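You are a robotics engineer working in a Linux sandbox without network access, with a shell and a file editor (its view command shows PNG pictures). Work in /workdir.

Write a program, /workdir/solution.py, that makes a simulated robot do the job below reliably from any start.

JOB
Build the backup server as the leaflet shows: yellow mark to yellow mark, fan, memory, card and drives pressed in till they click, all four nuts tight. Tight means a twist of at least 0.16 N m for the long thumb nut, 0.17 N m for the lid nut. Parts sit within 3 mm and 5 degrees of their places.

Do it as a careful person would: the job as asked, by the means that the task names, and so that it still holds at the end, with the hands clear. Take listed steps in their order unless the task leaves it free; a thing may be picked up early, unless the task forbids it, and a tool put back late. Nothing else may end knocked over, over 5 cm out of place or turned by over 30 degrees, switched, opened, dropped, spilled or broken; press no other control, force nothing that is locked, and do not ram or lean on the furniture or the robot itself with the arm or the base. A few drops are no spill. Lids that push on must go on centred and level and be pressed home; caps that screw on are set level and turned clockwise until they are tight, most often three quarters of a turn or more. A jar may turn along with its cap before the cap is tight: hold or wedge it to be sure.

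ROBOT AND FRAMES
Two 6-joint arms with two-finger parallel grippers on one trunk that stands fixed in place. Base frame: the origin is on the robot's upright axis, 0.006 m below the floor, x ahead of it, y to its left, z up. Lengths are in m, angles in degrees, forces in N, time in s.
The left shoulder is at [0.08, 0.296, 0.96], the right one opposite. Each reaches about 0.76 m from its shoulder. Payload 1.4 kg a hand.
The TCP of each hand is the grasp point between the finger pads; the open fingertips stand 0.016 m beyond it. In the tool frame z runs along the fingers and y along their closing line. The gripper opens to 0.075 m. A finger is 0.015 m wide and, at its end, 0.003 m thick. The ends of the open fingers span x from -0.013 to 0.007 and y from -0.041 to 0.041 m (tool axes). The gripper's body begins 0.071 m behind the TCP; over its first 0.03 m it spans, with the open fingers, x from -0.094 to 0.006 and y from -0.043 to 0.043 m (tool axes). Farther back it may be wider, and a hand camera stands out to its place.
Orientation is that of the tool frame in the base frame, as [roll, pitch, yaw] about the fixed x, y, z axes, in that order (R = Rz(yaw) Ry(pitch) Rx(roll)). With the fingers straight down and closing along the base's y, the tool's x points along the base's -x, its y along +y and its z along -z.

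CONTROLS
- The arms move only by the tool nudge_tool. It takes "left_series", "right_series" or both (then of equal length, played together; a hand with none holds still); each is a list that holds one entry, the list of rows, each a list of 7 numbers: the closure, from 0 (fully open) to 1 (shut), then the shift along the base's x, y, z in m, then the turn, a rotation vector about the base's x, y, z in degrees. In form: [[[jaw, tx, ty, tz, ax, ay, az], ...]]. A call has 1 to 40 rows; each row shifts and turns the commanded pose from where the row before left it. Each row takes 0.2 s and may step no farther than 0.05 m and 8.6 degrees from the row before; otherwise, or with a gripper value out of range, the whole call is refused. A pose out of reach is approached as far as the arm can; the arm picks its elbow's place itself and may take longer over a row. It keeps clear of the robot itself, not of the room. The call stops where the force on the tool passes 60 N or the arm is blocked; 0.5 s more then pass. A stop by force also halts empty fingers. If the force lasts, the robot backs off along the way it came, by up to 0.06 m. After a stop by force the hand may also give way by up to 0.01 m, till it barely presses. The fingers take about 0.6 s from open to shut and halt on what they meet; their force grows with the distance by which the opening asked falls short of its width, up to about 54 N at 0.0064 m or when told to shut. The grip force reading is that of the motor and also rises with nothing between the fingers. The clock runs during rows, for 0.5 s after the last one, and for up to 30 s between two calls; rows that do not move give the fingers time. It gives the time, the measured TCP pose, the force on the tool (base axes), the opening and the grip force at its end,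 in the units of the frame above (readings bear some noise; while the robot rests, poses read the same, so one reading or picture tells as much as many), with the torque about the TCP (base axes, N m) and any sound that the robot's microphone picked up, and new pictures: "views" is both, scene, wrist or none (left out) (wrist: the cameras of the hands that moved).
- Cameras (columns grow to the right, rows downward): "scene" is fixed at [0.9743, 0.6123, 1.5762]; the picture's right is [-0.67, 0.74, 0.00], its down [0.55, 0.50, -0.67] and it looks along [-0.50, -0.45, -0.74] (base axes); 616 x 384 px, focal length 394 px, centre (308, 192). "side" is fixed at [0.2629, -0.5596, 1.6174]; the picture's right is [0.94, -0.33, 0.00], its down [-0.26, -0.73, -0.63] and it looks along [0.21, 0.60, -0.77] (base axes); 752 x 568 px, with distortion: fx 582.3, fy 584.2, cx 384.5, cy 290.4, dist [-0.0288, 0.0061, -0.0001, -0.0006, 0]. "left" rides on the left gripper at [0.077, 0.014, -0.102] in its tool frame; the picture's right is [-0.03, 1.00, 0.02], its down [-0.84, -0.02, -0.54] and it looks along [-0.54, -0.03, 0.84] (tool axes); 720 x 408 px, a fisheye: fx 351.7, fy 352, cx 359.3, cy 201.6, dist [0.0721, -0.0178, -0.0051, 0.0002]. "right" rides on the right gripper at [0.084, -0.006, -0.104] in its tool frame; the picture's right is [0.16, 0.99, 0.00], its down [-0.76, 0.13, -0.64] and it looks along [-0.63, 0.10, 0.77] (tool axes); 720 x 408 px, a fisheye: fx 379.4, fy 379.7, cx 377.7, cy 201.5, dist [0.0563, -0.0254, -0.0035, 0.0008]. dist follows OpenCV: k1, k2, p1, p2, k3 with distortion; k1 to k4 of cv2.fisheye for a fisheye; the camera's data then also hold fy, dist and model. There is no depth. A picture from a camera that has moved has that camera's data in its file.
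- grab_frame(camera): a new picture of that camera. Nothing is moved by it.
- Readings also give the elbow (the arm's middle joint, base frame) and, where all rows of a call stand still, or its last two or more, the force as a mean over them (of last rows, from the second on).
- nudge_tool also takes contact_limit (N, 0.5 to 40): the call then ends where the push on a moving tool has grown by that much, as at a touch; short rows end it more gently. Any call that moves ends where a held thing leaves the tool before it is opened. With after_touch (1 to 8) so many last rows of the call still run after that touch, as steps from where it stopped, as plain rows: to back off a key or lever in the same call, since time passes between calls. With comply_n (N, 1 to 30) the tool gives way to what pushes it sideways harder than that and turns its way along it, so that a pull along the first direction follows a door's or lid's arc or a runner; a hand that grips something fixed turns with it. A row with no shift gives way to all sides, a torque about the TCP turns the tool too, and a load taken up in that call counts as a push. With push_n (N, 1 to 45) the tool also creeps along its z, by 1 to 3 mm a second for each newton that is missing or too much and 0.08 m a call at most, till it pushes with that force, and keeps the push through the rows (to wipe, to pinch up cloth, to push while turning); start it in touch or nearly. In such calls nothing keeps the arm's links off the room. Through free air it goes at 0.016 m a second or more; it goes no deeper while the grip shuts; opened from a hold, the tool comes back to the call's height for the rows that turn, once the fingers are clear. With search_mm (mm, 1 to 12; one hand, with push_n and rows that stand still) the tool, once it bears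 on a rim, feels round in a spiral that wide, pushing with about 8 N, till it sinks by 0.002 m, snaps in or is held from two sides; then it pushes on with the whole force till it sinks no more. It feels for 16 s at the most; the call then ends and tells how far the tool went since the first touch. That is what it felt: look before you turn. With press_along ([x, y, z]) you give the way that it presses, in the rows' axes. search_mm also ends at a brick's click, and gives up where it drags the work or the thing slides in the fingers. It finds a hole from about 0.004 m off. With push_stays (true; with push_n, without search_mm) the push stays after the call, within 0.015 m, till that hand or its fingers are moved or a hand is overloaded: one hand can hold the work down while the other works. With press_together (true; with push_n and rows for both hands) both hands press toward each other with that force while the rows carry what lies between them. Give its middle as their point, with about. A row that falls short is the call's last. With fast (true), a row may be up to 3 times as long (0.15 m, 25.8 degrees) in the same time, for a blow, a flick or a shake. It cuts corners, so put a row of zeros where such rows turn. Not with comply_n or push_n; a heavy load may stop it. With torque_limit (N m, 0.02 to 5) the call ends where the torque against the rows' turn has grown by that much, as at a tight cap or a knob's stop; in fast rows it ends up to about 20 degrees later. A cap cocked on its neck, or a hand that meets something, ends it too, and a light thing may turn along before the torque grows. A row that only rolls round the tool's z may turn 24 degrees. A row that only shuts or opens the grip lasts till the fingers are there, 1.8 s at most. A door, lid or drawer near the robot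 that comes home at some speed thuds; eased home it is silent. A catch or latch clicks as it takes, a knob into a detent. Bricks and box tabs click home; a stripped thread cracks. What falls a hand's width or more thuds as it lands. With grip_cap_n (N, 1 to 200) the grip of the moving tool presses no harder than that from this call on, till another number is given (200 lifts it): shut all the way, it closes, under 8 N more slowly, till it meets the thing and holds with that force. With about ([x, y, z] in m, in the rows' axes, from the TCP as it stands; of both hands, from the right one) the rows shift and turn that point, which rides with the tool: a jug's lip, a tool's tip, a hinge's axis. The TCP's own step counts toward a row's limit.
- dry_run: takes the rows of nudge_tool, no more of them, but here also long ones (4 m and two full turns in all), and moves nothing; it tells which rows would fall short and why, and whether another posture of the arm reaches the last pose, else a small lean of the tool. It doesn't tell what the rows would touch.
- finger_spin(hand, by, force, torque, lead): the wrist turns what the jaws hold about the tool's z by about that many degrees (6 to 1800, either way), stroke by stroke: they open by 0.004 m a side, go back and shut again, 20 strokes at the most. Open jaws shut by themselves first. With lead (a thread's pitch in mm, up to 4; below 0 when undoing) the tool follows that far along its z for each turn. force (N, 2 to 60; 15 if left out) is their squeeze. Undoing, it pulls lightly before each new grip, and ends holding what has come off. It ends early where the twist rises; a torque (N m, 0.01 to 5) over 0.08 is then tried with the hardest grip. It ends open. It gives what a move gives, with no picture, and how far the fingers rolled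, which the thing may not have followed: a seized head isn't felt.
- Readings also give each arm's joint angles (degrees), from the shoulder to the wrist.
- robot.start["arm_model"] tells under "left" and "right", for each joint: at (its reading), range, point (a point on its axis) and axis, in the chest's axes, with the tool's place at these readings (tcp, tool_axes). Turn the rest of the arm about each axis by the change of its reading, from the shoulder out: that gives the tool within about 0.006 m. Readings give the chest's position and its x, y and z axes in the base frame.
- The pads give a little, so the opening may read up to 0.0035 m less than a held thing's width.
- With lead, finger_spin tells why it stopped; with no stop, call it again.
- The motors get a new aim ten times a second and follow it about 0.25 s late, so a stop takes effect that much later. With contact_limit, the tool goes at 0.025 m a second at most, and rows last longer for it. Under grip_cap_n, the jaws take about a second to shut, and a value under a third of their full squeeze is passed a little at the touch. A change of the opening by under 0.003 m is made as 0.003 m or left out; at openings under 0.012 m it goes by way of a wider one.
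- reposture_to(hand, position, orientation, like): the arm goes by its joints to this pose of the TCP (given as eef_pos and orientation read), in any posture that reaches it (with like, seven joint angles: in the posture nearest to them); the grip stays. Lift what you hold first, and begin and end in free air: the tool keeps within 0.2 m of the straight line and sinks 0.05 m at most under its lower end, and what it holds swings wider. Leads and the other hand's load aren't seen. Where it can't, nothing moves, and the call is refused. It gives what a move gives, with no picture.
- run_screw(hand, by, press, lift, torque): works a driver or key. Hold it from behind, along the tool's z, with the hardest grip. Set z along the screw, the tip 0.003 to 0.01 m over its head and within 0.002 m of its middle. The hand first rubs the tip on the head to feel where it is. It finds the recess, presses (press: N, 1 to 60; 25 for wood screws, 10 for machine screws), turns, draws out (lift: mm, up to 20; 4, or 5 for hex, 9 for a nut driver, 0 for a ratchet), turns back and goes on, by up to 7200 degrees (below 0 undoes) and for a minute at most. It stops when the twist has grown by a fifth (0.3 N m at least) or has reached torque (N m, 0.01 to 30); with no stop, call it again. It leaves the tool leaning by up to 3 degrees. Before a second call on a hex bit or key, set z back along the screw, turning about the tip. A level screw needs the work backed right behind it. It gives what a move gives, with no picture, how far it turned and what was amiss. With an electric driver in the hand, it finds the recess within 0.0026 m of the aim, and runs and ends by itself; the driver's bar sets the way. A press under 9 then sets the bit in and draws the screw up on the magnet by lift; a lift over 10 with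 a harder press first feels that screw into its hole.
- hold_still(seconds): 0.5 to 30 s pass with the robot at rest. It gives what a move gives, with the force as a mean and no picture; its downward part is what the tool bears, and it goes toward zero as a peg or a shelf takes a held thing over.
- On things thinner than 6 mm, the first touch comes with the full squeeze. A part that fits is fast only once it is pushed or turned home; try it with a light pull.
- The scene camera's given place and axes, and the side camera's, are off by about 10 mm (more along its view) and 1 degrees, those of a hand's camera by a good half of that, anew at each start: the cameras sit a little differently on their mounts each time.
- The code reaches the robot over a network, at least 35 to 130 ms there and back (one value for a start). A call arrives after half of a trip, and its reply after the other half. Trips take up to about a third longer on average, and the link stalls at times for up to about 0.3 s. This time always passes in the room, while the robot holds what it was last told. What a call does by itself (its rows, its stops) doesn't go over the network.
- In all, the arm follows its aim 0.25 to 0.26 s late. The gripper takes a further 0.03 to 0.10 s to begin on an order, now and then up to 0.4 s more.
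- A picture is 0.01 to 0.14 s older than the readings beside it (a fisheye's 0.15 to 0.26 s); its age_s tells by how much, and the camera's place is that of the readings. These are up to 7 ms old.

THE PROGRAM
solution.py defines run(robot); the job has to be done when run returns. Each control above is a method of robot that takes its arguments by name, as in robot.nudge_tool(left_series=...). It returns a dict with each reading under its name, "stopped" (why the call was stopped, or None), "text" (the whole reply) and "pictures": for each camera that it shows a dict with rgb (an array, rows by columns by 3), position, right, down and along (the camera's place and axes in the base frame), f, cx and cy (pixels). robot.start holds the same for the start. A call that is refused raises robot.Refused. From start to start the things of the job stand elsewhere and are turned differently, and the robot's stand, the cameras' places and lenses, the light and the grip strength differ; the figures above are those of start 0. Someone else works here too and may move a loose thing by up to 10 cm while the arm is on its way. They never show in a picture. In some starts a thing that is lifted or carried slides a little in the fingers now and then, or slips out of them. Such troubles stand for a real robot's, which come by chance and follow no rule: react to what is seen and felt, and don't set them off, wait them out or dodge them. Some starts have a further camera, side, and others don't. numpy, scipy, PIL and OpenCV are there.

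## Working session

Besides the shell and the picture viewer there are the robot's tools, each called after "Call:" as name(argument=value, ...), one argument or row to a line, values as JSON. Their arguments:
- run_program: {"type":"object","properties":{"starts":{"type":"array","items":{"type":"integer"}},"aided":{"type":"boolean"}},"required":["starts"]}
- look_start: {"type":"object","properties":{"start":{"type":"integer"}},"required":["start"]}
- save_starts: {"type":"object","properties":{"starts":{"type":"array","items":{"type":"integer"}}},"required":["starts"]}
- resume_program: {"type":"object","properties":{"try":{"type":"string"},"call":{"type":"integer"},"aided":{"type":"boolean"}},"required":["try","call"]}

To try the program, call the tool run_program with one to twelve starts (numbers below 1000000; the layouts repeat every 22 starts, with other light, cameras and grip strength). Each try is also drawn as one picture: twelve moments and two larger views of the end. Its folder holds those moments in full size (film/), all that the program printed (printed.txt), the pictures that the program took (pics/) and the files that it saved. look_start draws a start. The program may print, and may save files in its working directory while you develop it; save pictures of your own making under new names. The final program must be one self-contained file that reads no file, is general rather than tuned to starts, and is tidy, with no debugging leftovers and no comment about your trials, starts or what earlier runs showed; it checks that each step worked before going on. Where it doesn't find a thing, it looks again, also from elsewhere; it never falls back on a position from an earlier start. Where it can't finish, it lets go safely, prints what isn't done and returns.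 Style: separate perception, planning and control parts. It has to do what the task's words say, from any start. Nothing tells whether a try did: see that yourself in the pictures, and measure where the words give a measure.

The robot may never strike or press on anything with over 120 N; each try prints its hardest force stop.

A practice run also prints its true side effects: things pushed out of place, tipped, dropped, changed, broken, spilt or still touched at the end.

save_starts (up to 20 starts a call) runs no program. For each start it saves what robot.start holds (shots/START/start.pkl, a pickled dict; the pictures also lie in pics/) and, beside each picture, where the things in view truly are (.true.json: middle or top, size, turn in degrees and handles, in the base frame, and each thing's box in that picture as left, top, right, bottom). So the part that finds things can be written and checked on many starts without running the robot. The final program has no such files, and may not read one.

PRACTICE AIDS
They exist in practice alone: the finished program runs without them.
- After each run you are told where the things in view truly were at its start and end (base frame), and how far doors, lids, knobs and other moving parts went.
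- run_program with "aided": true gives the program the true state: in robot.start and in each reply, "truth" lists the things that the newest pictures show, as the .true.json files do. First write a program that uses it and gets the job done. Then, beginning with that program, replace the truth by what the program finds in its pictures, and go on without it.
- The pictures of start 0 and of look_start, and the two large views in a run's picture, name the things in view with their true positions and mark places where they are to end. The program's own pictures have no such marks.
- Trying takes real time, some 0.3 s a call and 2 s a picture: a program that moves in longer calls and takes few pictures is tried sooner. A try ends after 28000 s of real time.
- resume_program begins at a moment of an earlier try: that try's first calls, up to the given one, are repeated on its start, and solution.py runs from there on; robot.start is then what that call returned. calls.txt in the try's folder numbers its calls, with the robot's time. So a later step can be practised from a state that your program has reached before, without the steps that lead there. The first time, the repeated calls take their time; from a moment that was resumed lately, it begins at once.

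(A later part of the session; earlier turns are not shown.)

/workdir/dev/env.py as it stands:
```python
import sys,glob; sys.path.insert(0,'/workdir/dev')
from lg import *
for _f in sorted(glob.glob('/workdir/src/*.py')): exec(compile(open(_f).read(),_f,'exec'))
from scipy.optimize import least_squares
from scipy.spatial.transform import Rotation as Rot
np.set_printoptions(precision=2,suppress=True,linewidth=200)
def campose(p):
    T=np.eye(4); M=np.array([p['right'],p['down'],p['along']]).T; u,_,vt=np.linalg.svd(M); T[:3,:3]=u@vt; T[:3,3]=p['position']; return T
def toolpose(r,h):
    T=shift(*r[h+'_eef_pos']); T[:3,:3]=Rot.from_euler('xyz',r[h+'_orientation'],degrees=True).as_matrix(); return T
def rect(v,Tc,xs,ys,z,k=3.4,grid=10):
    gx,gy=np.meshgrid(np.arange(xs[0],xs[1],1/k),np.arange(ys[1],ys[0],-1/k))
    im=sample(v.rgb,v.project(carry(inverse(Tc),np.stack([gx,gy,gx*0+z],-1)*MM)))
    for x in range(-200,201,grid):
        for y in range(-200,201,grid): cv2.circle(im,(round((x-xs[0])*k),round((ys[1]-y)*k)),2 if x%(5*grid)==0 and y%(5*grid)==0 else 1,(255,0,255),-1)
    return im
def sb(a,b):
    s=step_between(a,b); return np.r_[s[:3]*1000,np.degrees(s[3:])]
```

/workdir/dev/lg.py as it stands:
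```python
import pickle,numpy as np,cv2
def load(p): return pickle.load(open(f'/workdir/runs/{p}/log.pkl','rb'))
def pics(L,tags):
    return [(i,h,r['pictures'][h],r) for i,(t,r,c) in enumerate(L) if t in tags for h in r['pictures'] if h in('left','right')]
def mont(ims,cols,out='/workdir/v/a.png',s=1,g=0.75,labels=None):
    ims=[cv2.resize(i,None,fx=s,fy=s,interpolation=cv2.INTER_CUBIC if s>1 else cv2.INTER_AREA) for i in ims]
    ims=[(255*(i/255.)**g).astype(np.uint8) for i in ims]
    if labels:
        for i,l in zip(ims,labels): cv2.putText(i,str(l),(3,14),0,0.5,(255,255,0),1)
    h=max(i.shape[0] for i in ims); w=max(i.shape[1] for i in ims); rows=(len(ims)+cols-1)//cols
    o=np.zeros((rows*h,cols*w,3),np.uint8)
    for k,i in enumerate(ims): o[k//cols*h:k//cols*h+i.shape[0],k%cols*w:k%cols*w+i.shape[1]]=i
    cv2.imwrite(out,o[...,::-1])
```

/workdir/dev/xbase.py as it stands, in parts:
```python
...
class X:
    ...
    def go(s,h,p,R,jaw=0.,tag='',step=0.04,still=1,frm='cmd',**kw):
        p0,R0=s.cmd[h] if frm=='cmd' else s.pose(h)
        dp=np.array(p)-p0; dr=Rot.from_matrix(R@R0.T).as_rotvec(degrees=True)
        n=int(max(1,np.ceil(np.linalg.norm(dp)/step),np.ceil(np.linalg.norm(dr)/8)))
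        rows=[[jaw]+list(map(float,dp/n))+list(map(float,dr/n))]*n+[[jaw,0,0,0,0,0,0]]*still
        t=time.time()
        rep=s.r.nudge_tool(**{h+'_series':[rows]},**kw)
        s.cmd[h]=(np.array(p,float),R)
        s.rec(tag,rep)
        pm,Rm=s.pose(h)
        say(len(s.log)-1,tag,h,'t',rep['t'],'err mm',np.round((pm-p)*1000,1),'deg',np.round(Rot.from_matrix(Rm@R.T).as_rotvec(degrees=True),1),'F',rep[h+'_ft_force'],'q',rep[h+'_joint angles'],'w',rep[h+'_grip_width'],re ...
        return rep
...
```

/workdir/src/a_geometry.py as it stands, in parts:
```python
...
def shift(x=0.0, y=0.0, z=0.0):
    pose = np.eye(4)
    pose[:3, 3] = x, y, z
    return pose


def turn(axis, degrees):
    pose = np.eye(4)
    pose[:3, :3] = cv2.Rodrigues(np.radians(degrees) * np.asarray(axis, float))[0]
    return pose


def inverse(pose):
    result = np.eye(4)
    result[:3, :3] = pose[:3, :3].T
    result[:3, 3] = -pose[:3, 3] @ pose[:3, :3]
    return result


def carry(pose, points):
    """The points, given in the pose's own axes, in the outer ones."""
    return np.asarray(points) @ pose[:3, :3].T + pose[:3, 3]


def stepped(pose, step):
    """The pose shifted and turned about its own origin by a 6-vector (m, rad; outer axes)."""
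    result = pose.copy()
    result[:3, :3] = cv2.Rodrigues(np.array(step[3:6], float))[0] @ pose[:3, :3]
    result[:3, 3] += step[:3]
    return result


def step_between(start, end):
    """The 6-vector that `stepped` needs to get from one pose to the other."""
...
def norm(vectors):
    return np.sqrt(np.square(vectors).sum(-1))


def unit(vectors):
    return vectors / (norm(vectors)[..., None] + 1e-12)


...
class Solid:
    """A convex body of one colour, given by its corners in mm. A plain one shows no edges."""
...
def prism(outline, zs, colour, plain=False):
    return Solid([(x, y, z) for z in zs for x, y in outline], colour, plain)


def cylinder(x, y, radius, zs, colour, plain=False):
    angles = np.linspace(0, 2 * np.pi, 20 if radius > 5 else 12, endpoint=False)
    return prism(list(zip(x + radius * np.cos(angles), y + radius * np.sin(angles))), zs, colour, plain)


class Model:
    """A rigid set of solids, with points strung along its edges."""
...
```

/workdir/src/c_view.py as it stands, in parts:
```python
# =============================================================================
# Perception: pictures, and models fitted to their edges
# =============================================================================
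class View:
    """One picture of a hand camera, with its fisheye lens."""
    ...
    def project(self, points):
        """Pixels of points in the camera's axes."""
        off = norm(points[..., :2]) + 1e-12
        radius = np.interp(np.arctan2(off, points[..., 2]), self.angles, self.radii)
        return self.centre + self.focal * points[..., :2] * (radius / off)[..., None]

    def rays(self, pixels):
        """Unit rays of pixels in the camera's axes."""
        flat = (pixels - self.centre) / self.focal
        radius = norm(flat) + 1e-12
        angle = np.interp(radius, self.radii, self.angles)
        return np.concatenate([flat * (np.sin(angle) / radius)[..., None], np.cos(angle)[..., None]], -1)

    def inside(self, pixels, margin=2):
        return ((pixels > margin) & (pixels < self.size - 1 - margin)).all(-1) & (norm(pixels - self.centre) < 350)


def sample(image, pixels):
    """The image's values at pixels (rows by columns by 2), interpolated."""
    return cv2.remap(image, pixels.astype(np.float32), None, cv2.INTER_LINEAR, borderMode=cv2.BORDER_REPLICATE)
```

```bash
cd /workdir; cat > src/b_models.py <<'E'

BLACK, GREEN, YELLOW, GOLD, BRASS, STEEL, WHITE, RED, BLUE, PURPLE, GREY, FINGER, WOOD, TABLE, ROOM = range(15)
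E
cat >> src/c_view.py <<'E'

Body = namedtuple('Body', 'model pose scale')


def cast(bodies, camera, rays):
    """Depth, colour, body and solid that each ray (camera's axes) meets first."""
    depth, colour = np.full(len(rays), np.inf), np.full(len(rays), ROOM)
    owner, solid = np.full(len(rays), -1), np.zeros(len(rays), int)
    for index, body in enumerate(bodies):
        eye = inverse(body.pose) @ camera
        reach, which = body.model.cast(eye[:3, 3] / body.scale, rays @ eye[:3, :3].T)
        first = reach * body.scale < depth
        depth[first], colour[first] = reach[first] * body.scale, body.model.colours[which[first]]
        owner[first], solid[first] = index, which[first]
    return depth, colour, owner, solid
E
cat > dev/ba.py <<'E'
from env import *
import env
PAL=np.array([[30,30,32],[15,75,40],[170,150,25],[130,105,35],[100,75,20],[130,130,135],[165,165,160],[115,15,10],[15,35,90],[70,45,130],[95,100,110],[70,70,72],[110,80,45],[60,80,100],[0,0,0]],float)
def edges(view,cam,bodies,R,creases=False,minamp=2.5):
    b=bodies[0]; m=b.model; T=inverse(cam)@b.pose; eye=inverse(T)[:3,3]/b.scale
    facing=np.einsum('nfk,nk->nf',m.normals,eye-m.points)>0
    sil=facing[:,0]!=facing[:,1]; cr=facing.all(1)&((m.normals[:,0]*m.normals[:,1]).sum(1)<.75)&creases
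    idx=np.flatnonzero(sil|cr); P=carry(T,m.points[idx]*b.scale); px=view.project(P); ok=view.inside(px,5); idx,P,px=idx[ok],P[ok],px[ok]
    if len(idx)==0: return None
    n=unit(np.cross(P,m.tangents[idx]@T[:3,:3].T)); n*=np.sign((n*(m.normals[idx].sum(1)@T[:3,:3].T)).sum(1))[:,None]
    r=unit(P); f=view.focal[0]
    d,c,o,s=cast(bodies,cam,np.vstack([unit(r-n*1.2/f),unit(r+n*1.2/f),unit(r+n*2.5/f),unit(r-n*2.5/f)])); N=len(idx)
    ci,co=c[:N],c[N:2*N]
    ok=(o[:N]==0)&(s[:N]==m.owners[idx])&((ci!=co)|cr[idx])&(d[N:2*N]>norm(P)-0.008)&(c[2*N:3*N]==co)&(c[3*N:]==ci)
    idx,P,px,n,r,ci,co=[a[ok] for a in(idx,P,px,n,r,ci,co)]
    if len(idx)==0: return None
    t=unit(view.project(r+np.cross(n,r)/f)-px); a=t[:,::-1]*[1,-1]; a*=np.sign((a*(view.project(r+n/f)-px)).sum(1))[:,None]
    S=np.arange(-R-2,R+3.); 
    if not hasattr(view,'im'): view.im=cv2.GaussianBlur(view.rgb.astype(np.float32),(0,0),0.6)
    prof=sum(sample(view.im,px[:,None]+a[:,None]*S[None,:,None]+k*t[:,None]) for k in(-1.5,0,1.5))/3
    g=(prof[:,2:]-prof[:,:-2])/2
    W=np.array([[.577,.577,.577],[1.4,-1.4,0],[.8,.8,-1.6]]); g=g@W.T
    e=unit((PAL[co]-PAL[ci])@W.T); known=(co!=ROOM)&(co!=ci)&(ci!=STEEL)&(co!=STEEL)&(ci!=FINGER)
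    mag=norm(g); cosv=(g*e[:,None]).sum(-1)/(mag+1e-6)
    peak=(mag[:,1:-1]>=mag[:,2:])&(mag[:,1:-1]>mag[:,:-2])&(mag[:,1:-1]>minamp)&((cosv[:,1:-1]>0.3)|~known[:,None])
    sc=peak*np.sqrt(mag[:,1:-1])*np.exp(-.5*(S[2:-2]/(0.7*R))**2); k=sc.argmax(1); i=np.arange(len(k)); found=sc[i,k]>0
    m0,m1,m2=mag[i,k],mag[i,k+1],mag[i,k+2]; off=S[2:-2][k]+np.clip(.5*(m0-m2)/(m0-2*m1+m2-1e-9),-.5,.5)
    q=px+a*off[:,None]; rq=view.rays(q); nq=unit(n-rq*(n*rq).sum(1)[:,None])
    return dict(idx=idx[found],n=nq[found]*f,px=px,q=q[found],found=found,off=off[found],ci=ci[found],co=co[found],amp=m1[found],dl=(g[i,k+1,0]/(m1+1e-6))[found])
class Light:
    def __init__(s,corners,colour,plain=False): s.corners=np.array(corners,float)*MM
def pointfn(build,P):
    m=Model(build(P)); A=[];B=[];Tt=[]; base=0
    for so in m.solids:
        for ends,_ in ([] if so.plain else so.edges):
            a,b=so.corners[ends]; c=int(norm(b-a)/(2*MM)+.8)
            for k in range(c): A.append(base+ends[0]);B.append(base+ends[1]);Tt.append((k+.5)/c)
        base+=len(so.corners)
    A,B,Tt=np.array(A),np.array(B),np.array(Tt)[:,None]
    def pts(P):
        keep=env.Solid; env.Solid=Light; g=build.__globals__; k2=g.get('Solid'); g['Solid']=Light
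        try: C=np.vstack([s.corners for s in build(P)])
        finally: env.Solid=keep; g['Solid']=k2
        return C[A]*(1-Tt)+C[B]*Tt
    return m,pts
class Par(dict):
    __getattr__=dict.__getitem__
    def show(s): return ', '.join(f'{k}={v:.2f}' for k,v in s.items())
def overlay(view,cam,bodies,k=2,roi=None,g=0.6,only=None):
    im=cv2.resize((255*(view.rgb/255.)**g).astype(np.uint8),None,fx=k,fy=k,interpolation=cv2.INTER_CUBIC); allp=[]
    for b in bodies[:only]:
        m=b.model; T=inverse(cam)@b.pose; eye=inverse(T)[:3,3]/b.scale; fa=np.einsum('nfk,nk->nf',m.normals,eye-m.points)>0
        sel=(fa[:,0]!=fa[:,1])|(fa.all(1)&((m.normals[:,0]*m.normals[:,1]).sum(1)<.75)); P=carry(T,m.points[sel]*b.scale)
        P=P[cast(bodies,cam,unit(P))[0]>norm(P)-.0007]; p=view.project(P); p=p[view.inside(p)]; allp.append(p)
        for u,v in (p+.5)*k-.5: im[round(v),round(u)]=(255,0,255) if k<3 else (0,255,255); 
        if k>=3:
            for u,v in (p+.5)*k-.5: cv2.circle(im,(round(u),round(v)),1,(255,0,255),-1)
    if roi is not None and len(allp[0]):
        c=((allp[0].min(0)+allp[0].max(0))/2*k).astype(int); h=np.array(roi)//2; c=np.clip(c,h,np.array(im.shape[1::-1])-h)
        im=im[c[1]-h[1]:c[1]+h[1],c[0]-h[0]:c[0]+h[0]].copy()
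    return im
def adjust(build,P,free,groups,Rs,prior=(0.02,0.1),psig=3.,creases=False,verbose=True,sscale=0):
    """groups: list of dict(cam, items=[(view, pose, scale, others)]); adjusts each group's cam and the params."""
    P0=Par(P)
    for g in groups: g['cam0']=g['cam'].copy()
    for R in Rs:
        m,pts=pointfn(build,P); D=np.array([(pts(Par(P,**{k:P[k]+.1}))-m.points)/.1 for k in free]).reshape(len(free),-1,3) if free else np.zeros((0,len(m.points),3))
        for g in groups: g['E']=[edges(v,g['cam'],[Body(m,pose,sc)]+(oth(g['cam']) if callable(oth) else oth),R,creases) for v,pose,sc,oth in g['items']]
        dp=np.zeros(len(free))
        for it in range(6):
            sig=max(0.5,R*0.5*0.7**it); Hs=np.eye(len(free))/psig**2; bs=-(np.array([P[k]-P0[k] for k in free])+dp)/psig**2; keep=[]
            for g in groups:
                Js=[];Jp=[];rs=[]
                for (v,pose,sc,_),E in zip(g['items'],g['E']):
                    if E is None or len(E['idx'])==0: continue
                    W=carry(pose,sc*(m.points[E['idx']]+np.tensordot(dp,D[:,E['idx']],1)))-g['cam'][:3,3]; n=E['n']@g['cam'][:3,:3].T/norm(W)[:,None]
                    rs.append((n*W).sum(1)); Js.append(-np.c_[n,np.cross(W,n)]); Jp.append(np.einsum('pnk,nk->np',D[:,E['idx']],n@pose[:3,:3])*sc)
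                if not rs: g['q']=(0,0,0); continue
                r,J,K=np.concatenate(rs),np.vstack(Js),np.vstack(Jp); w=1/(1+(r/sig)**2)**2/max(1,sig)**2*g.get('w',1)
                pw=np.repeat(1/np.array(prior)**2,3); H=J.T@(J*w[:,None])+np.diag(pw); b=-J.T@(w*r)-pw*step_between(g['cam0'],g['cam']); C=J.T@(K*w[:,None]); Hi=np.linalg.inv(H)
                Hs+=K.T@(K*w[:,None])-C.T@Hi@C; bs+=-K.T@(w*r)-C.T@Hi@b; keep.append((g,Hi,b,C)); g['cov']=Hi
                tot=sum(len(E['px']) for E in g['E'] if E); g['q']=(tot,round(float((abs(r)<1).sum()/tot),2),round(float(np.median(abs(r))),2))
            d=np.linalg.solve(Hs,bs) if free else dp; dp=dp+d
            for g,Hi,b,C in keep: g['cam']=stepped(g['cam'],Hi@(b-C@d))
        for k,d in zip(free,dp): P[k]+=d
    if verbose:
        print('inliers',' '.join('%.2f'%g['q'][1] for g in groups)); 
        if free: sd=np.sqrt(np.diag(np.linalg.inv(Hs))); print(', '.join(f'{k}={P[k]:.2f}'+('' if s<0.3 else f'(±{s:.1f})') for k,s in zip(free,sd)))
E
cat > dev/fit_finger.py <<'E'
from ba import *
P=Par(fx=6.5,tx=5.5,tz=16,tb=2,tt=1.5,ty=0,cz=-9,ct=6,bz=-53,bt=22.5,ez=-61,et=22.7,rec=2.8,kx=-8,kz=11,bx=-62,bump=0.)
def finger(P):
    pad=lambda z:P.ty+P.rec*(16-z)/70
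    return [Solid([(P.tx,pad(P.tz),P.tz),(P.tb,pad(P.tz),P.tz),(P.tx,P.tt,P.tz),(P.kx,pad(P.kz),P.kz),(P.bx,pad(-55),-55),(P.fx,pad(-55),-55),(P.fx,P.tt+(P.ct-P.tt)*(P.tz+55)/(P.tz-P.cz),-55)],FINGER),
      Solid([(P.fx,pad(P.cz)+.5,P.cz),(P.fx,P.ct,P.cz),(P.fx,P.bt,P.bz),(P.fx,P.et,P.ez),(P.fx,pad(P.ez)+.5,P.ez),(-30,pad(P.ez)+.5,P.ez),(-30,P.et,P.ez)],FINGER)]
MIR=np.diag([1.,-1,1,1])
RACK=Model([box((-14,6.5),(-35,23),(-80,-63),FINGER)]); BODY=Model([box((-94,6),43,(-100,-70),FINGER)])
def hand_bodies(h,w,m):
    a=shift(y=w/2); b=MIR@a
    return [Body(m,a,1),Body(m,b,1),Body(RACK,a if h=='left' else b,1),Body(BODY,np.eye(4),1)]
if __name__=='__main__':
    G=[]; m=Model(finger(P))
    for s in(12,34,56):
        L=load(f'004_start{s}')
        for h in('left','right'):
            r=L[0][1]; items=[]
            for i,hh,p,rep in pics(L,['jaw','leaf','rack','lid','heat sink']):
                if hh==h and (L[i][0]=='jaw' or i%4==0):
                    B=hand_bodies(h,rep[h+'_grip_width'],m); v=View(p)
                    items+=[(v,B[0].pose,1,B[1:]),(v,B[1].pose,1,[B[0]]+B[2:])]
            G.append(dict(cam=inverse(toolpose(r,h))@campose(r['pictures'][h]),items=items,name=(s,h))); G[-1]['nom']=G[-1]['cam']
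    adjust(finger,P,[],G,[30,20,12,8],prior=(.005,.01))
    free=[k for k in P if k not in('fx','tz','bump')]
    adjust(finger,P,free,G,[12,8,8,5,3,3],prior=(.005,.01),psig=10)
    for g in G: print(g['name'],sb(g['nom'],g['cam']),np.sqrt(np.diag(g['cov']))*np.repeat([1000,57.3],3),g['q'])
    m=Model(finger(P)); pickle.dump((dict(P),{g['name']:g['cam'] for g in G}),open('/workdir/dev/finger.pkl','wb'))
    ims=[]
    for g,k in((G[2],0),(G[5],4)):
        v,pose,_,_=g['items'][k]; ims.append(overlay(v,g['cam'],hand_bodies(g['name'][1],2*pose[1,3],m),k=2)[280:,150:1350])
    mont(ims,1,g=1)
E
rm v/a.png; cd dev; time python3 fit_finger.py
```

```text
inliers 0.30 0.39 0.40 0.39 0.40 0.53
inliers 0.38 0.83 0.89 0.83 0.82 0.81
tx=5.00, tb=-5.78(±0.3), tt=2.94, ty=-0.01, cz=-16.41(±0.4), ct=7.96, bz=-55.05, bt=23.35, ez=-62.32, et=23.24, rec=2.53, kx=-19.37(±0.7), kz=3.84(±0.8), bx=-66.97(±0.5)
(12, 'left') [ 0.73  2.83  4.08  1.51 -0.55  1.79] [0.17 0.28 0.27 0.09 0.12 0.1 ] (1404, 0.38, 0.59)
(12, 'right') [  3.58  -1.33 -12.35  -0.35   1.09   0.06] [0.13 0.18 0.15 0.04 0.08 0.07] (1186, 0.83, 0.21)
(34, 'left') [-1.34  4.22 -6.2  -0.36  0.4  -0.07] [0.1  0.17 0.11 0.04 0.07 0.06] (1339, 0.89, 0.22)
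(34, 'right') [ 4.02 -0.35 -5.73  0.31  0.82 -0.04] [0.11 0.16 0.14 0.04 0.08 0.06] (1175, 0.83, 0.29)
(56, 'left') [  8.47  -2.06 -10.61   0.09   0.92   0.41] [0.11 0.17 0.13 0.04 0.07 0.06] (1420, 0.82, 0.23)
(56, 'right') [-3.07  5.92 -1.21  0.01  0.69 -0.1 ] [0.1  0.16 0.12 0.04 0.07 0.06] (1135, 0.81, 0.23)
real	0m2.666s
user	0m2.322s
sys	0m0.340s
```

View /workdir/v/a.png

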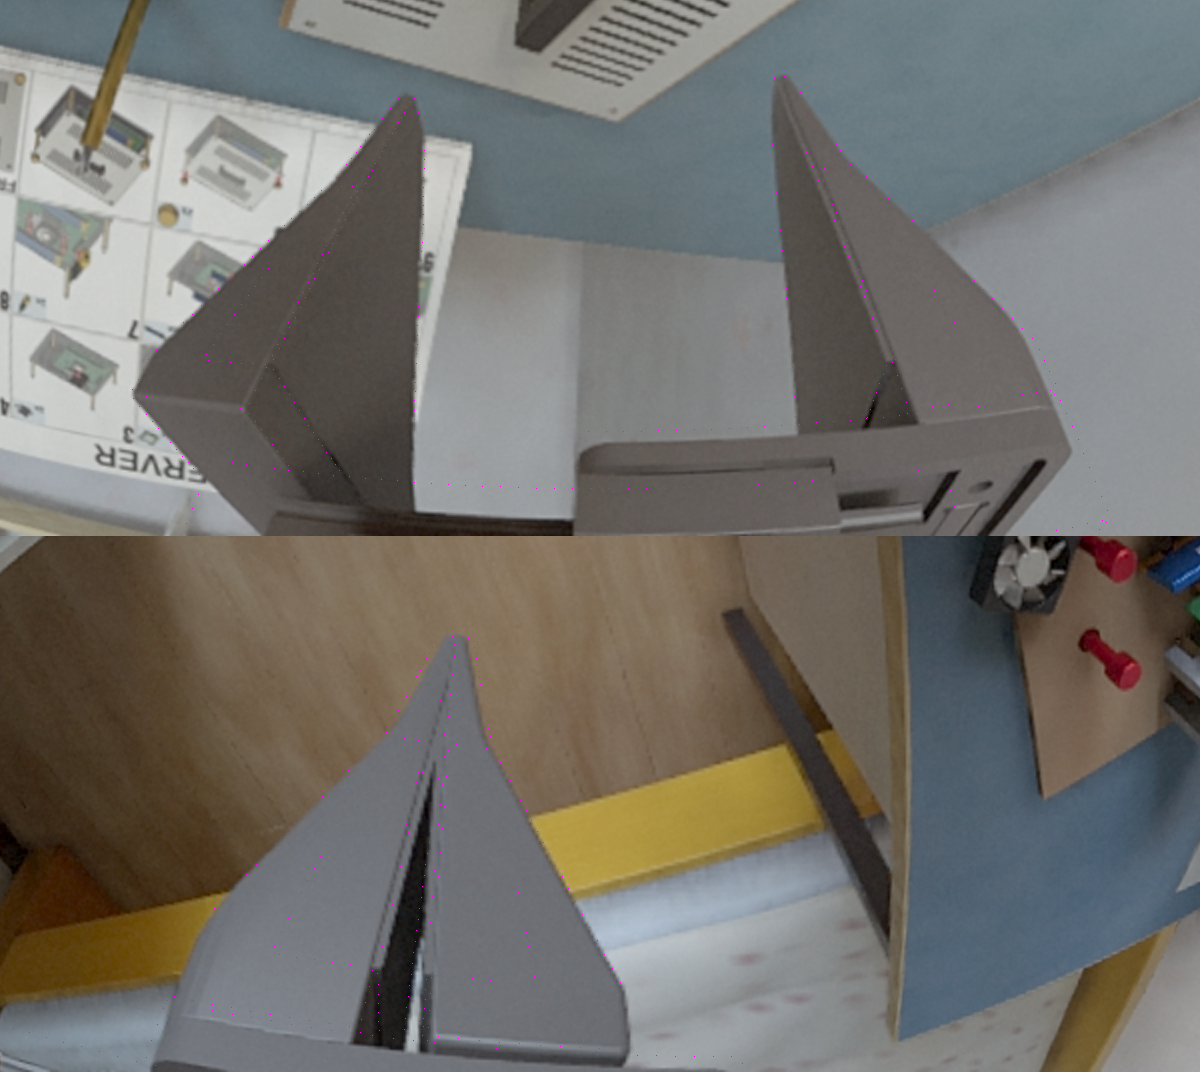

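```bash
cd /workdir/dev; cat >> ba.py <<'E'
def multistart(build,P,g,n,sig,Rs,prior=(0.02,0.1),good=0.7,about=None):
    rng=np.random.default_rng(0); best=None; c0=g['cam']
    gs=[dict(g,cam=stepped(c0,np.r_[rng.normal(0,sig,3)*(k>0),0,0,0])) for k in range(n)]
    adjust(build,P,[],gs[:1],Rs,prior,verbose=False)
    if gs[0]['q'][1]<good: adjust(build,P,[],gs[1:],Rs,prior,verbose=False)
    else: gs=gs[:1]
    g.update(max(gs,key=lambda a:a['q'][1]*a['q'][0]**.3))
E
cat > fit_finger2.py <<'E'
from fit_finger import *
Pd,C=pickle.load(open('finger.pkl','rb')); P.update(Pd)
G=[]; m=Model(finger(P))
for s in(12,34,56):
    L=load(f'004_start{s}')
    for h in('left','right'):
        r=L[0][1]; items=[]
        for i,hh,p,rep in pics(L,['jaw','leaf','rack','lid','heat sink']):
            if hh==h and (L[i][0]=='jaw' or i%4==0):
                B=hand_bodies(h,rep[h+'_grip_width'],m); v=View(p)
                items+=[(v,B[0].pose,1,B[1:]),(v,B[1].pose,1,[B[0]]+B[2:])]
        G.append(dict(cam=inverse(toolpose(r,h))@campose(r['pictures'][h]),items=items,name=(s,h))); G[-1]['nom']=G[-1]['cam']
for s in range(24):
    if s==12: continue
    r=pickle.load(open(f'../shots/{s}/start.pkl','rb'))
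    for h in('left','right'):
        B=hand_bodies(h,r[h+'_grip_width'],m); v=View(r['pictures'][h])
        G.append(dict(cam=inverse(toolpose(r,h))@campose(r['pictures'][h]),items=[(v,B[0].pose,1,B[1:]),(v,B[1].pose,1,[B[0]]+B[2:])],name=(s,h))); G[-1]['nom']=G[-1]['cam']
for g in G: multistart(finger,P,g,12,.004,[30,20,12,6,3],prior=(.005,.01))
G=[g for g in G if g['q'][1]>.65]
adjust(finger,P,[k for k in P if k not in('fx','tz','bump')],G,[4,3,3],prior=(.01,.03),psig=10)
E=np.array([sb(g['nom'],g['cam']) for g in G]); print(len(G),E.mean(0),E.std(0))
Ec=np.array([np.r_[e[:3]@g['nom'][:3,:3],e[3:]@g['nom'][:3,:3]] for e,g in zip(E-E.mean(0),G)]); print(Ec.std(0),abs(Ec).max(0))
pickle.dump((dict(P),{g['name']:g['cam'] for g in G}),open('/workdir/dev/finger.pkl','wb'))
E
time python3 fit_finger2.py
cat > fit_frame.py <<'E'
from ba import *
import fit_finger as ff
Pd,MOUNT=pickle.load(open('/workdir/dev/finger.pkl','rb')); FM=Model(ff.finger(Par(Pd)))
def hands(s,h,w): return lambda cam:[Body(b.model,cam@inverse(MOUNT[s,h])@b.pose,1) for b in ff.hand_bodies(h,w,FM)]
P=Par(pz=5,px=130,py=98,bx0=-110,bx1=60,by=76,bz=10,bz0=8,sx=-13,g=17,gz=12,so=22.5,si=19.5,sz=15,st=44,sr=2.5,stz=31,cx=56,cy=35,cr=4,cz=14,my=61,ml=69,mw=3.5,mz=16,me=76,mew=4,mez=18,kx=-98,kl=22,kw=4,kz=18,ke=29,kew=5.5,kez=20,tx=-50,ty=-37,tl=14,d1=80,d2=110,dw=7.5,di=5,dy0=44,dy1=51,dy2=54,dz=32,dfz=10,qx=120,qy=88,qr=5,qz=96,qsr=2.5,ql=110,qs=103)
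def frame(P):
    S=[box(P.px,P.py,(0,P.pz),BLACK),box((P.bx0,P.bx1),P.by,(P.bz0,P.bz),GREEN),box((P.sx-P.so,P.sx+P.so),P.so,(P.bz,P.gz-.1),BLACK),box((P.sx-P.g,P.sx+P.g),P.g,(P.gz-.1,P.gz),GOLD),
       prism([(P.tx,P.ty),(P.tx+P.tl,P.ty),(P.tx,P.ty+P.tl)],(P.bz,P.bz+.1),YELLOW),
       box((P.kx-P.kw,P.kx+P.kw),P.kl,(P.bz,P.kz),BLACK),box((P.kx-P.kew,P.kx+P.kew),(-P.ke,-P.kl),(P.bz,P.kez),YELLOW),box((P.kx-P.kew,P.kx+P.kew),(P.kl,P.ke),(P.bz,P.kez),BLACK)]
    for a in(1,-1):
        S+=[box((P.sx-P.so,P.sx+P.so),(a*P.si,a*P.so),(P.gz-.1,P.sz),BLACK),box((P.sx+a*P.si,P.sx+a*P.so),P.si,(P.gz-.1,P.sz),BLACK),cylinder(P.sx+a*P.st,0,P.sr,(P.bz,P.stz),STEEL),
            box((P.sx-P.ml,P.sx+P.ml),(a*P.my-P.mw,a*P.my+P.mw),(P.bz,P.mz),BLACK)]
        for b in(1,-1):
            S+=[cylinder(P.sx+a*P.cx,b*P.cy,P.cr,(P.bz,P.cz),STEEL),box((P.sx+b*P.ml,P.sx+b*P.me),(a*P.my-P.mew,a*P.my+P.mew),(P.bz,P.mez),BLACK if b>0 else YELLOW),
                cylinder(a*P.qx,b*P.qy,min(P.qr,5),(P.pz,P.qz),BRASS),cylinder(a*P.qx,b*P.qy,P.qsr,(P.qz,P.ql if a==b else P.qs),STEEL)]
    for d in(P.d1,P.d2):
        S.append(box((d-P.dw,d+P.dw),P.dy2,(P.pz,P.dfz),BLACK))
        for a in(1,-1):
            S.append(box((d-P.dw,d+P.dw),(a*P.dy1,a*P.dy2),(P.dfz,P.dz),BLACK))
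            S+=[box((d+b*P.di,d+b*P.dw),(a*P.dy0,a*P.dy1),(P.dfz,P.dz),BLACK) for b in(1,-1)]
    return S
F=shift(.427,.16,.7365)@turn(Z,169); SC=1.004
if __name__=='__main__':
    P.qr=4.8
    G=[]
    for s in(34,12,56):
        L=load(f'004_start{s}')
        for i,h,p,r in pics(L,['frame','framec']):
            G.append(dict(cam=toolpose(r,h)@MOUNT[s,h],items=[(View(p),F,SC,hands(s,h,.075))],name=(s,i,h)))
        for g in G:
            if g['name'][0]==s: multistart(frame,P,g,6,.008,[30,20,12,6,4],good=.35 if s==34 else .6)
        GG=[g for g in G if g['q'][1]>.3]
        adjust(frame,P,[k for k in P if k not in('px',)],GG,[6,4,3,3])
    for g in G: multistart(frame,P,g,10,.01,[20,12,6,4,3],good=.6)
    adjust(frame,P,[k for k in P if k not in('px',)],G,[3,3])
    pickle.dump((dict(P),{g['name']:(g['cam'],g['q']) for g in G}),open('frame.pkl','wb'))
    m=Model(frame(P)); ims=[]
    for g in G:
        if g['name'] in[(34,22,'left'),(34,2,'left'),(34,11,'left')]:
            v=g['items'][0][0]; ims.append(overlay(v,g['cam'],[Body(m,F,SC)]+hands(34,'left',.075)(g['cam']),k=3,only=1,roi=(1600,620)))
    mont(ims,1,g=1)
E
rm ../v/a.png; time python3 fit_frame.py
```

```text
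inliers 0.79 0.83 0.89 0.82 0.83 0.81 0.93 0.96 0.92 0.94 0.93 0.89 0.86 0.94 0.79 0.94 0.92 0.95 0.93 0.93 0.89 0.95 0.90 0.92 0.91 0.95 0.88 0.96 0.90 0.94 0.90 0.94 0.94 0.87 0.90 0.95 0.92 0.91 0.95 0.94 0.92 0.90 0.90 0.92 0.91 0.94 0.95 0.92 0.96 0.94 0.97
tx=5.22, tb=-5.44, tt=2.75, ty=-0.15, cz=-15.14(±0.3), ct=7.75, bz=-53.80, bt=23.51, ez=-61.69, et=23.48, rec=2.93, kx=-19.26(±0.4), kz=3.82(±0.5), bx=-67.97(±0.4)
51 [-1.75 -0.65  1.   -0.1   0.4  -0.06] [4.6  3.38 6.73 0.47 0.35 0.32]
[3.2  3.19 7.58 0.36 0.46 0.33] [ 8.09  8.96 17.    0.81  1.26  0.81]
inliers 0.82 0.86 0.82 0.83 0.88 0.88 0.88 0.87 0.83 0.84 0.80 0.80 0.72 0.86 0.80 0.88 0.86 0.84 0.89 0.81 0.88 0.86 0.77 0.88
pz=5.05, py=97.95, bx0=-113.96, bx1=54.31, by=75.04, bz=10.30, bz0=9.83, sx=-19.96, g=16.15, gz=16.47, so=22.47, si=22.44, sz=10.32, st=45.88, sr=1.36, stz=31.82, cx=55.43, cy=34.71, cr=3.80, cz=11.56, my=59.98, ml=67.01, mw=4.03, mz=16.63, me=73.94, mew=3.95, mez=20.47, kx=-103.15, kl=20.10, kw=4.13, kz=18.10(±0.3), ke=27.35, kew=3.89, kez=20.28, tx=-56.25, ty=-36.23, tl=14.76, d1=87.88(±0.4), d2=106.79(±0.3), dw=9.84(±0.8), di=9.38, dy0=41.99(±0.5), dy1=59.99(±0.8), dy2=59.64(±0.6), dz=32.32(±0.6), dfz=16.37(±2.5), qx=120.16, qy=88.11, qr=11.37(±2.5), qz=94.43, qsr=2.44, ql=107.60, qs=101.19
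inliers 0.82 0.86 0.83 0.81 0.87 0.88 0.88 0.86 0.82 0.84 0.79 0.81 0.84 0.85 0.81 0.88 0.86 0.85 0.90 0.81 0.89 0.87 0.76 0.87 0.78 0.83 0.76 0.78 0.85 0.81 0.83 0.80 0.78 0.79 0.76 0.78 0.79 0.82 0.75 0.88 0.82 0.80 0.85 0.81 0.84 0.84 0.75 0.80
pz=4.77, py=97.84, bx0=-113.89, bx1=54.26, by=74.98, bz=10.13, bz0=9.66, sx=-19.99, g=16.19, gz=16.27, so=22.41, si=22.29, sz=10.16, st=46.13, sr=1.22, stz=33.86, cx=55.21, cy=34.58, cr=3.95, cz=11.64, my=59.94, ml=66.76, mw=4.02, mz=16.57, me=73.89, mew=3.96, mez=20.31, kx=-103.14, kl=20.04, kw=4.22, kz=17.19, ke=27.34, kew=3.90, kez=19.99, tx=-56.31, ty=-36.24, tl=14.98, d1=88.19(±1.3), d2=105.13(±1.3), dw=10.17(±1.3), di=9.78(±1.3), dy0=40.79(±0.3), dy1=60.25(±1.6), dy2=60.64(±0.5), dz=32.17(±0.5), dfz=17.71(±2.6), qx=120.02, qy=88.00, qr=12.71(±2.6), qz=94.11, qsr=2.42, ql=107.29, qs=100.78
inliers 0.83 0.86 0.82 0.82 0.87 0.88 0.88 0.86 0.82 0.84 0.79 0.81 0.84 0.84 0.81 0.89 0.86 0.85 0.90 0.81 0.89 0.87 0.76 0.87 0.78 0.84 0.76 0.78 0.85 0.82 0.82 0.81 0.78 0.78 0.76 0.78 0.80 0.83 0.75 0.87 0.82 0.80 0.85 0.81 0.84 0.84 0.75 0.80 0.79 0.85 0.78 0.80 0.88 0.84 0.82 0.78 0.85 0.84 0.79 0.76 0.83 0.81 0.83 0.90 0.79 0.85 0.87 0.87 0.88 0.87 0.77 0.82
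pz=4.75, py=97.83, bx0=-113.86, bx1=54.24, by=74.97, bz=10.19, bz0=9.64, sx=-19.98, g=16.20, gz=16.29, so=22.39, si=22.28, sz=10.24, st=46.12, sr=1.27, stz=33.98, cx=55.22, cy=34.50, cr=3.94, cz=11.93, my=59.93, ml=66.66, mw=4.01, mz=16.62, me=73.83, mew=3.95, mez=20.40, kx=-103.09, kl=20.04, kw=4.22, kz=17.15, ke=27.31, kew=3.90, kez=20.08, tx=-56.30, ty=-36.26, tl=15.08, d1=88.72(±1.3), d2=102.79(±1.3), dw=10.11(±1.3), di=7.92(±1.6), dy0=40.87, dy1=58.96(±0.4), dy2=61.04(±2.6), dz=35.26(±0.3), dfz=18.11(±2.6), qx=119.98, qy=87.96, qr=13.10(±2.6), qz=94.11, qsr=2.42, ql=107.29, qs=100.72
inliers 0.83 0.86 0.82 0.81 0.87 0.87 0.88 0.86 0.82 0.85 0.79 0.81 0.84 0.84 0.81 0.89 0.86 0.84 0.90 0.82 0.89 0.86 0.77 0.87 0.78 0.84 0.76 0.78 0.85 0.82 0.82 0.82 0.78 0.78 0.76 0.78 0.80 0.83 0.75 0.87 0.82 0.80 0.85 0.82 0.84 0.84 0.75 0.80 0.79 0.85 0.79 0.80 0.88 0.85 0.82 0.79 0.85 0.84 0.79 0.76 0.83 0.82 0.83 0.90 0.78 0.84 0.87 0.87 0.88 0.87 0.77 0.83
pz=4.75, py=97.83, bx0=-113.85, bx1=54.24, by=74.97, bz=10.19, bz0=9.65, sx=-19.99, g=16.20, gz=16.29, so=22.39, si=22.29, sz=10.24, st=46.14, sr=1.27, stz=33.96, cx=55.46, cy=34.37, cr=4.06, cz=11.76, my=59.92, ml=66.65, mw=4.01, mz=16.62, me=73.83, mew=3.95, mez=20.41, kx=-103.09, kl=20.04, kw=4.22, kz=17.16, ke=27.31, kew=3.90, kez=20.09, tx=-56.30, ty=-36.26, tl=15.07, d1=88.44(±0.7), d2=102.29(±0.7), dw=9.81(±0.7), di=6.70(±1.2), dy0=41.28, dy1=58.26(±0.4), dy2=61.41(±2.5), dz=36.55, dfz=18.49(±2.5), qx=119.97, qy=87.96, qr=13.47(±2.5), qz=94.12, qsr=2.43, ql=107.30, qs=100.71
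real	0m8.835s
user	0m8.280s
sys	0m0.456s

real	1m44.005s
user	1m54.660s
sys	0m0.707s
```

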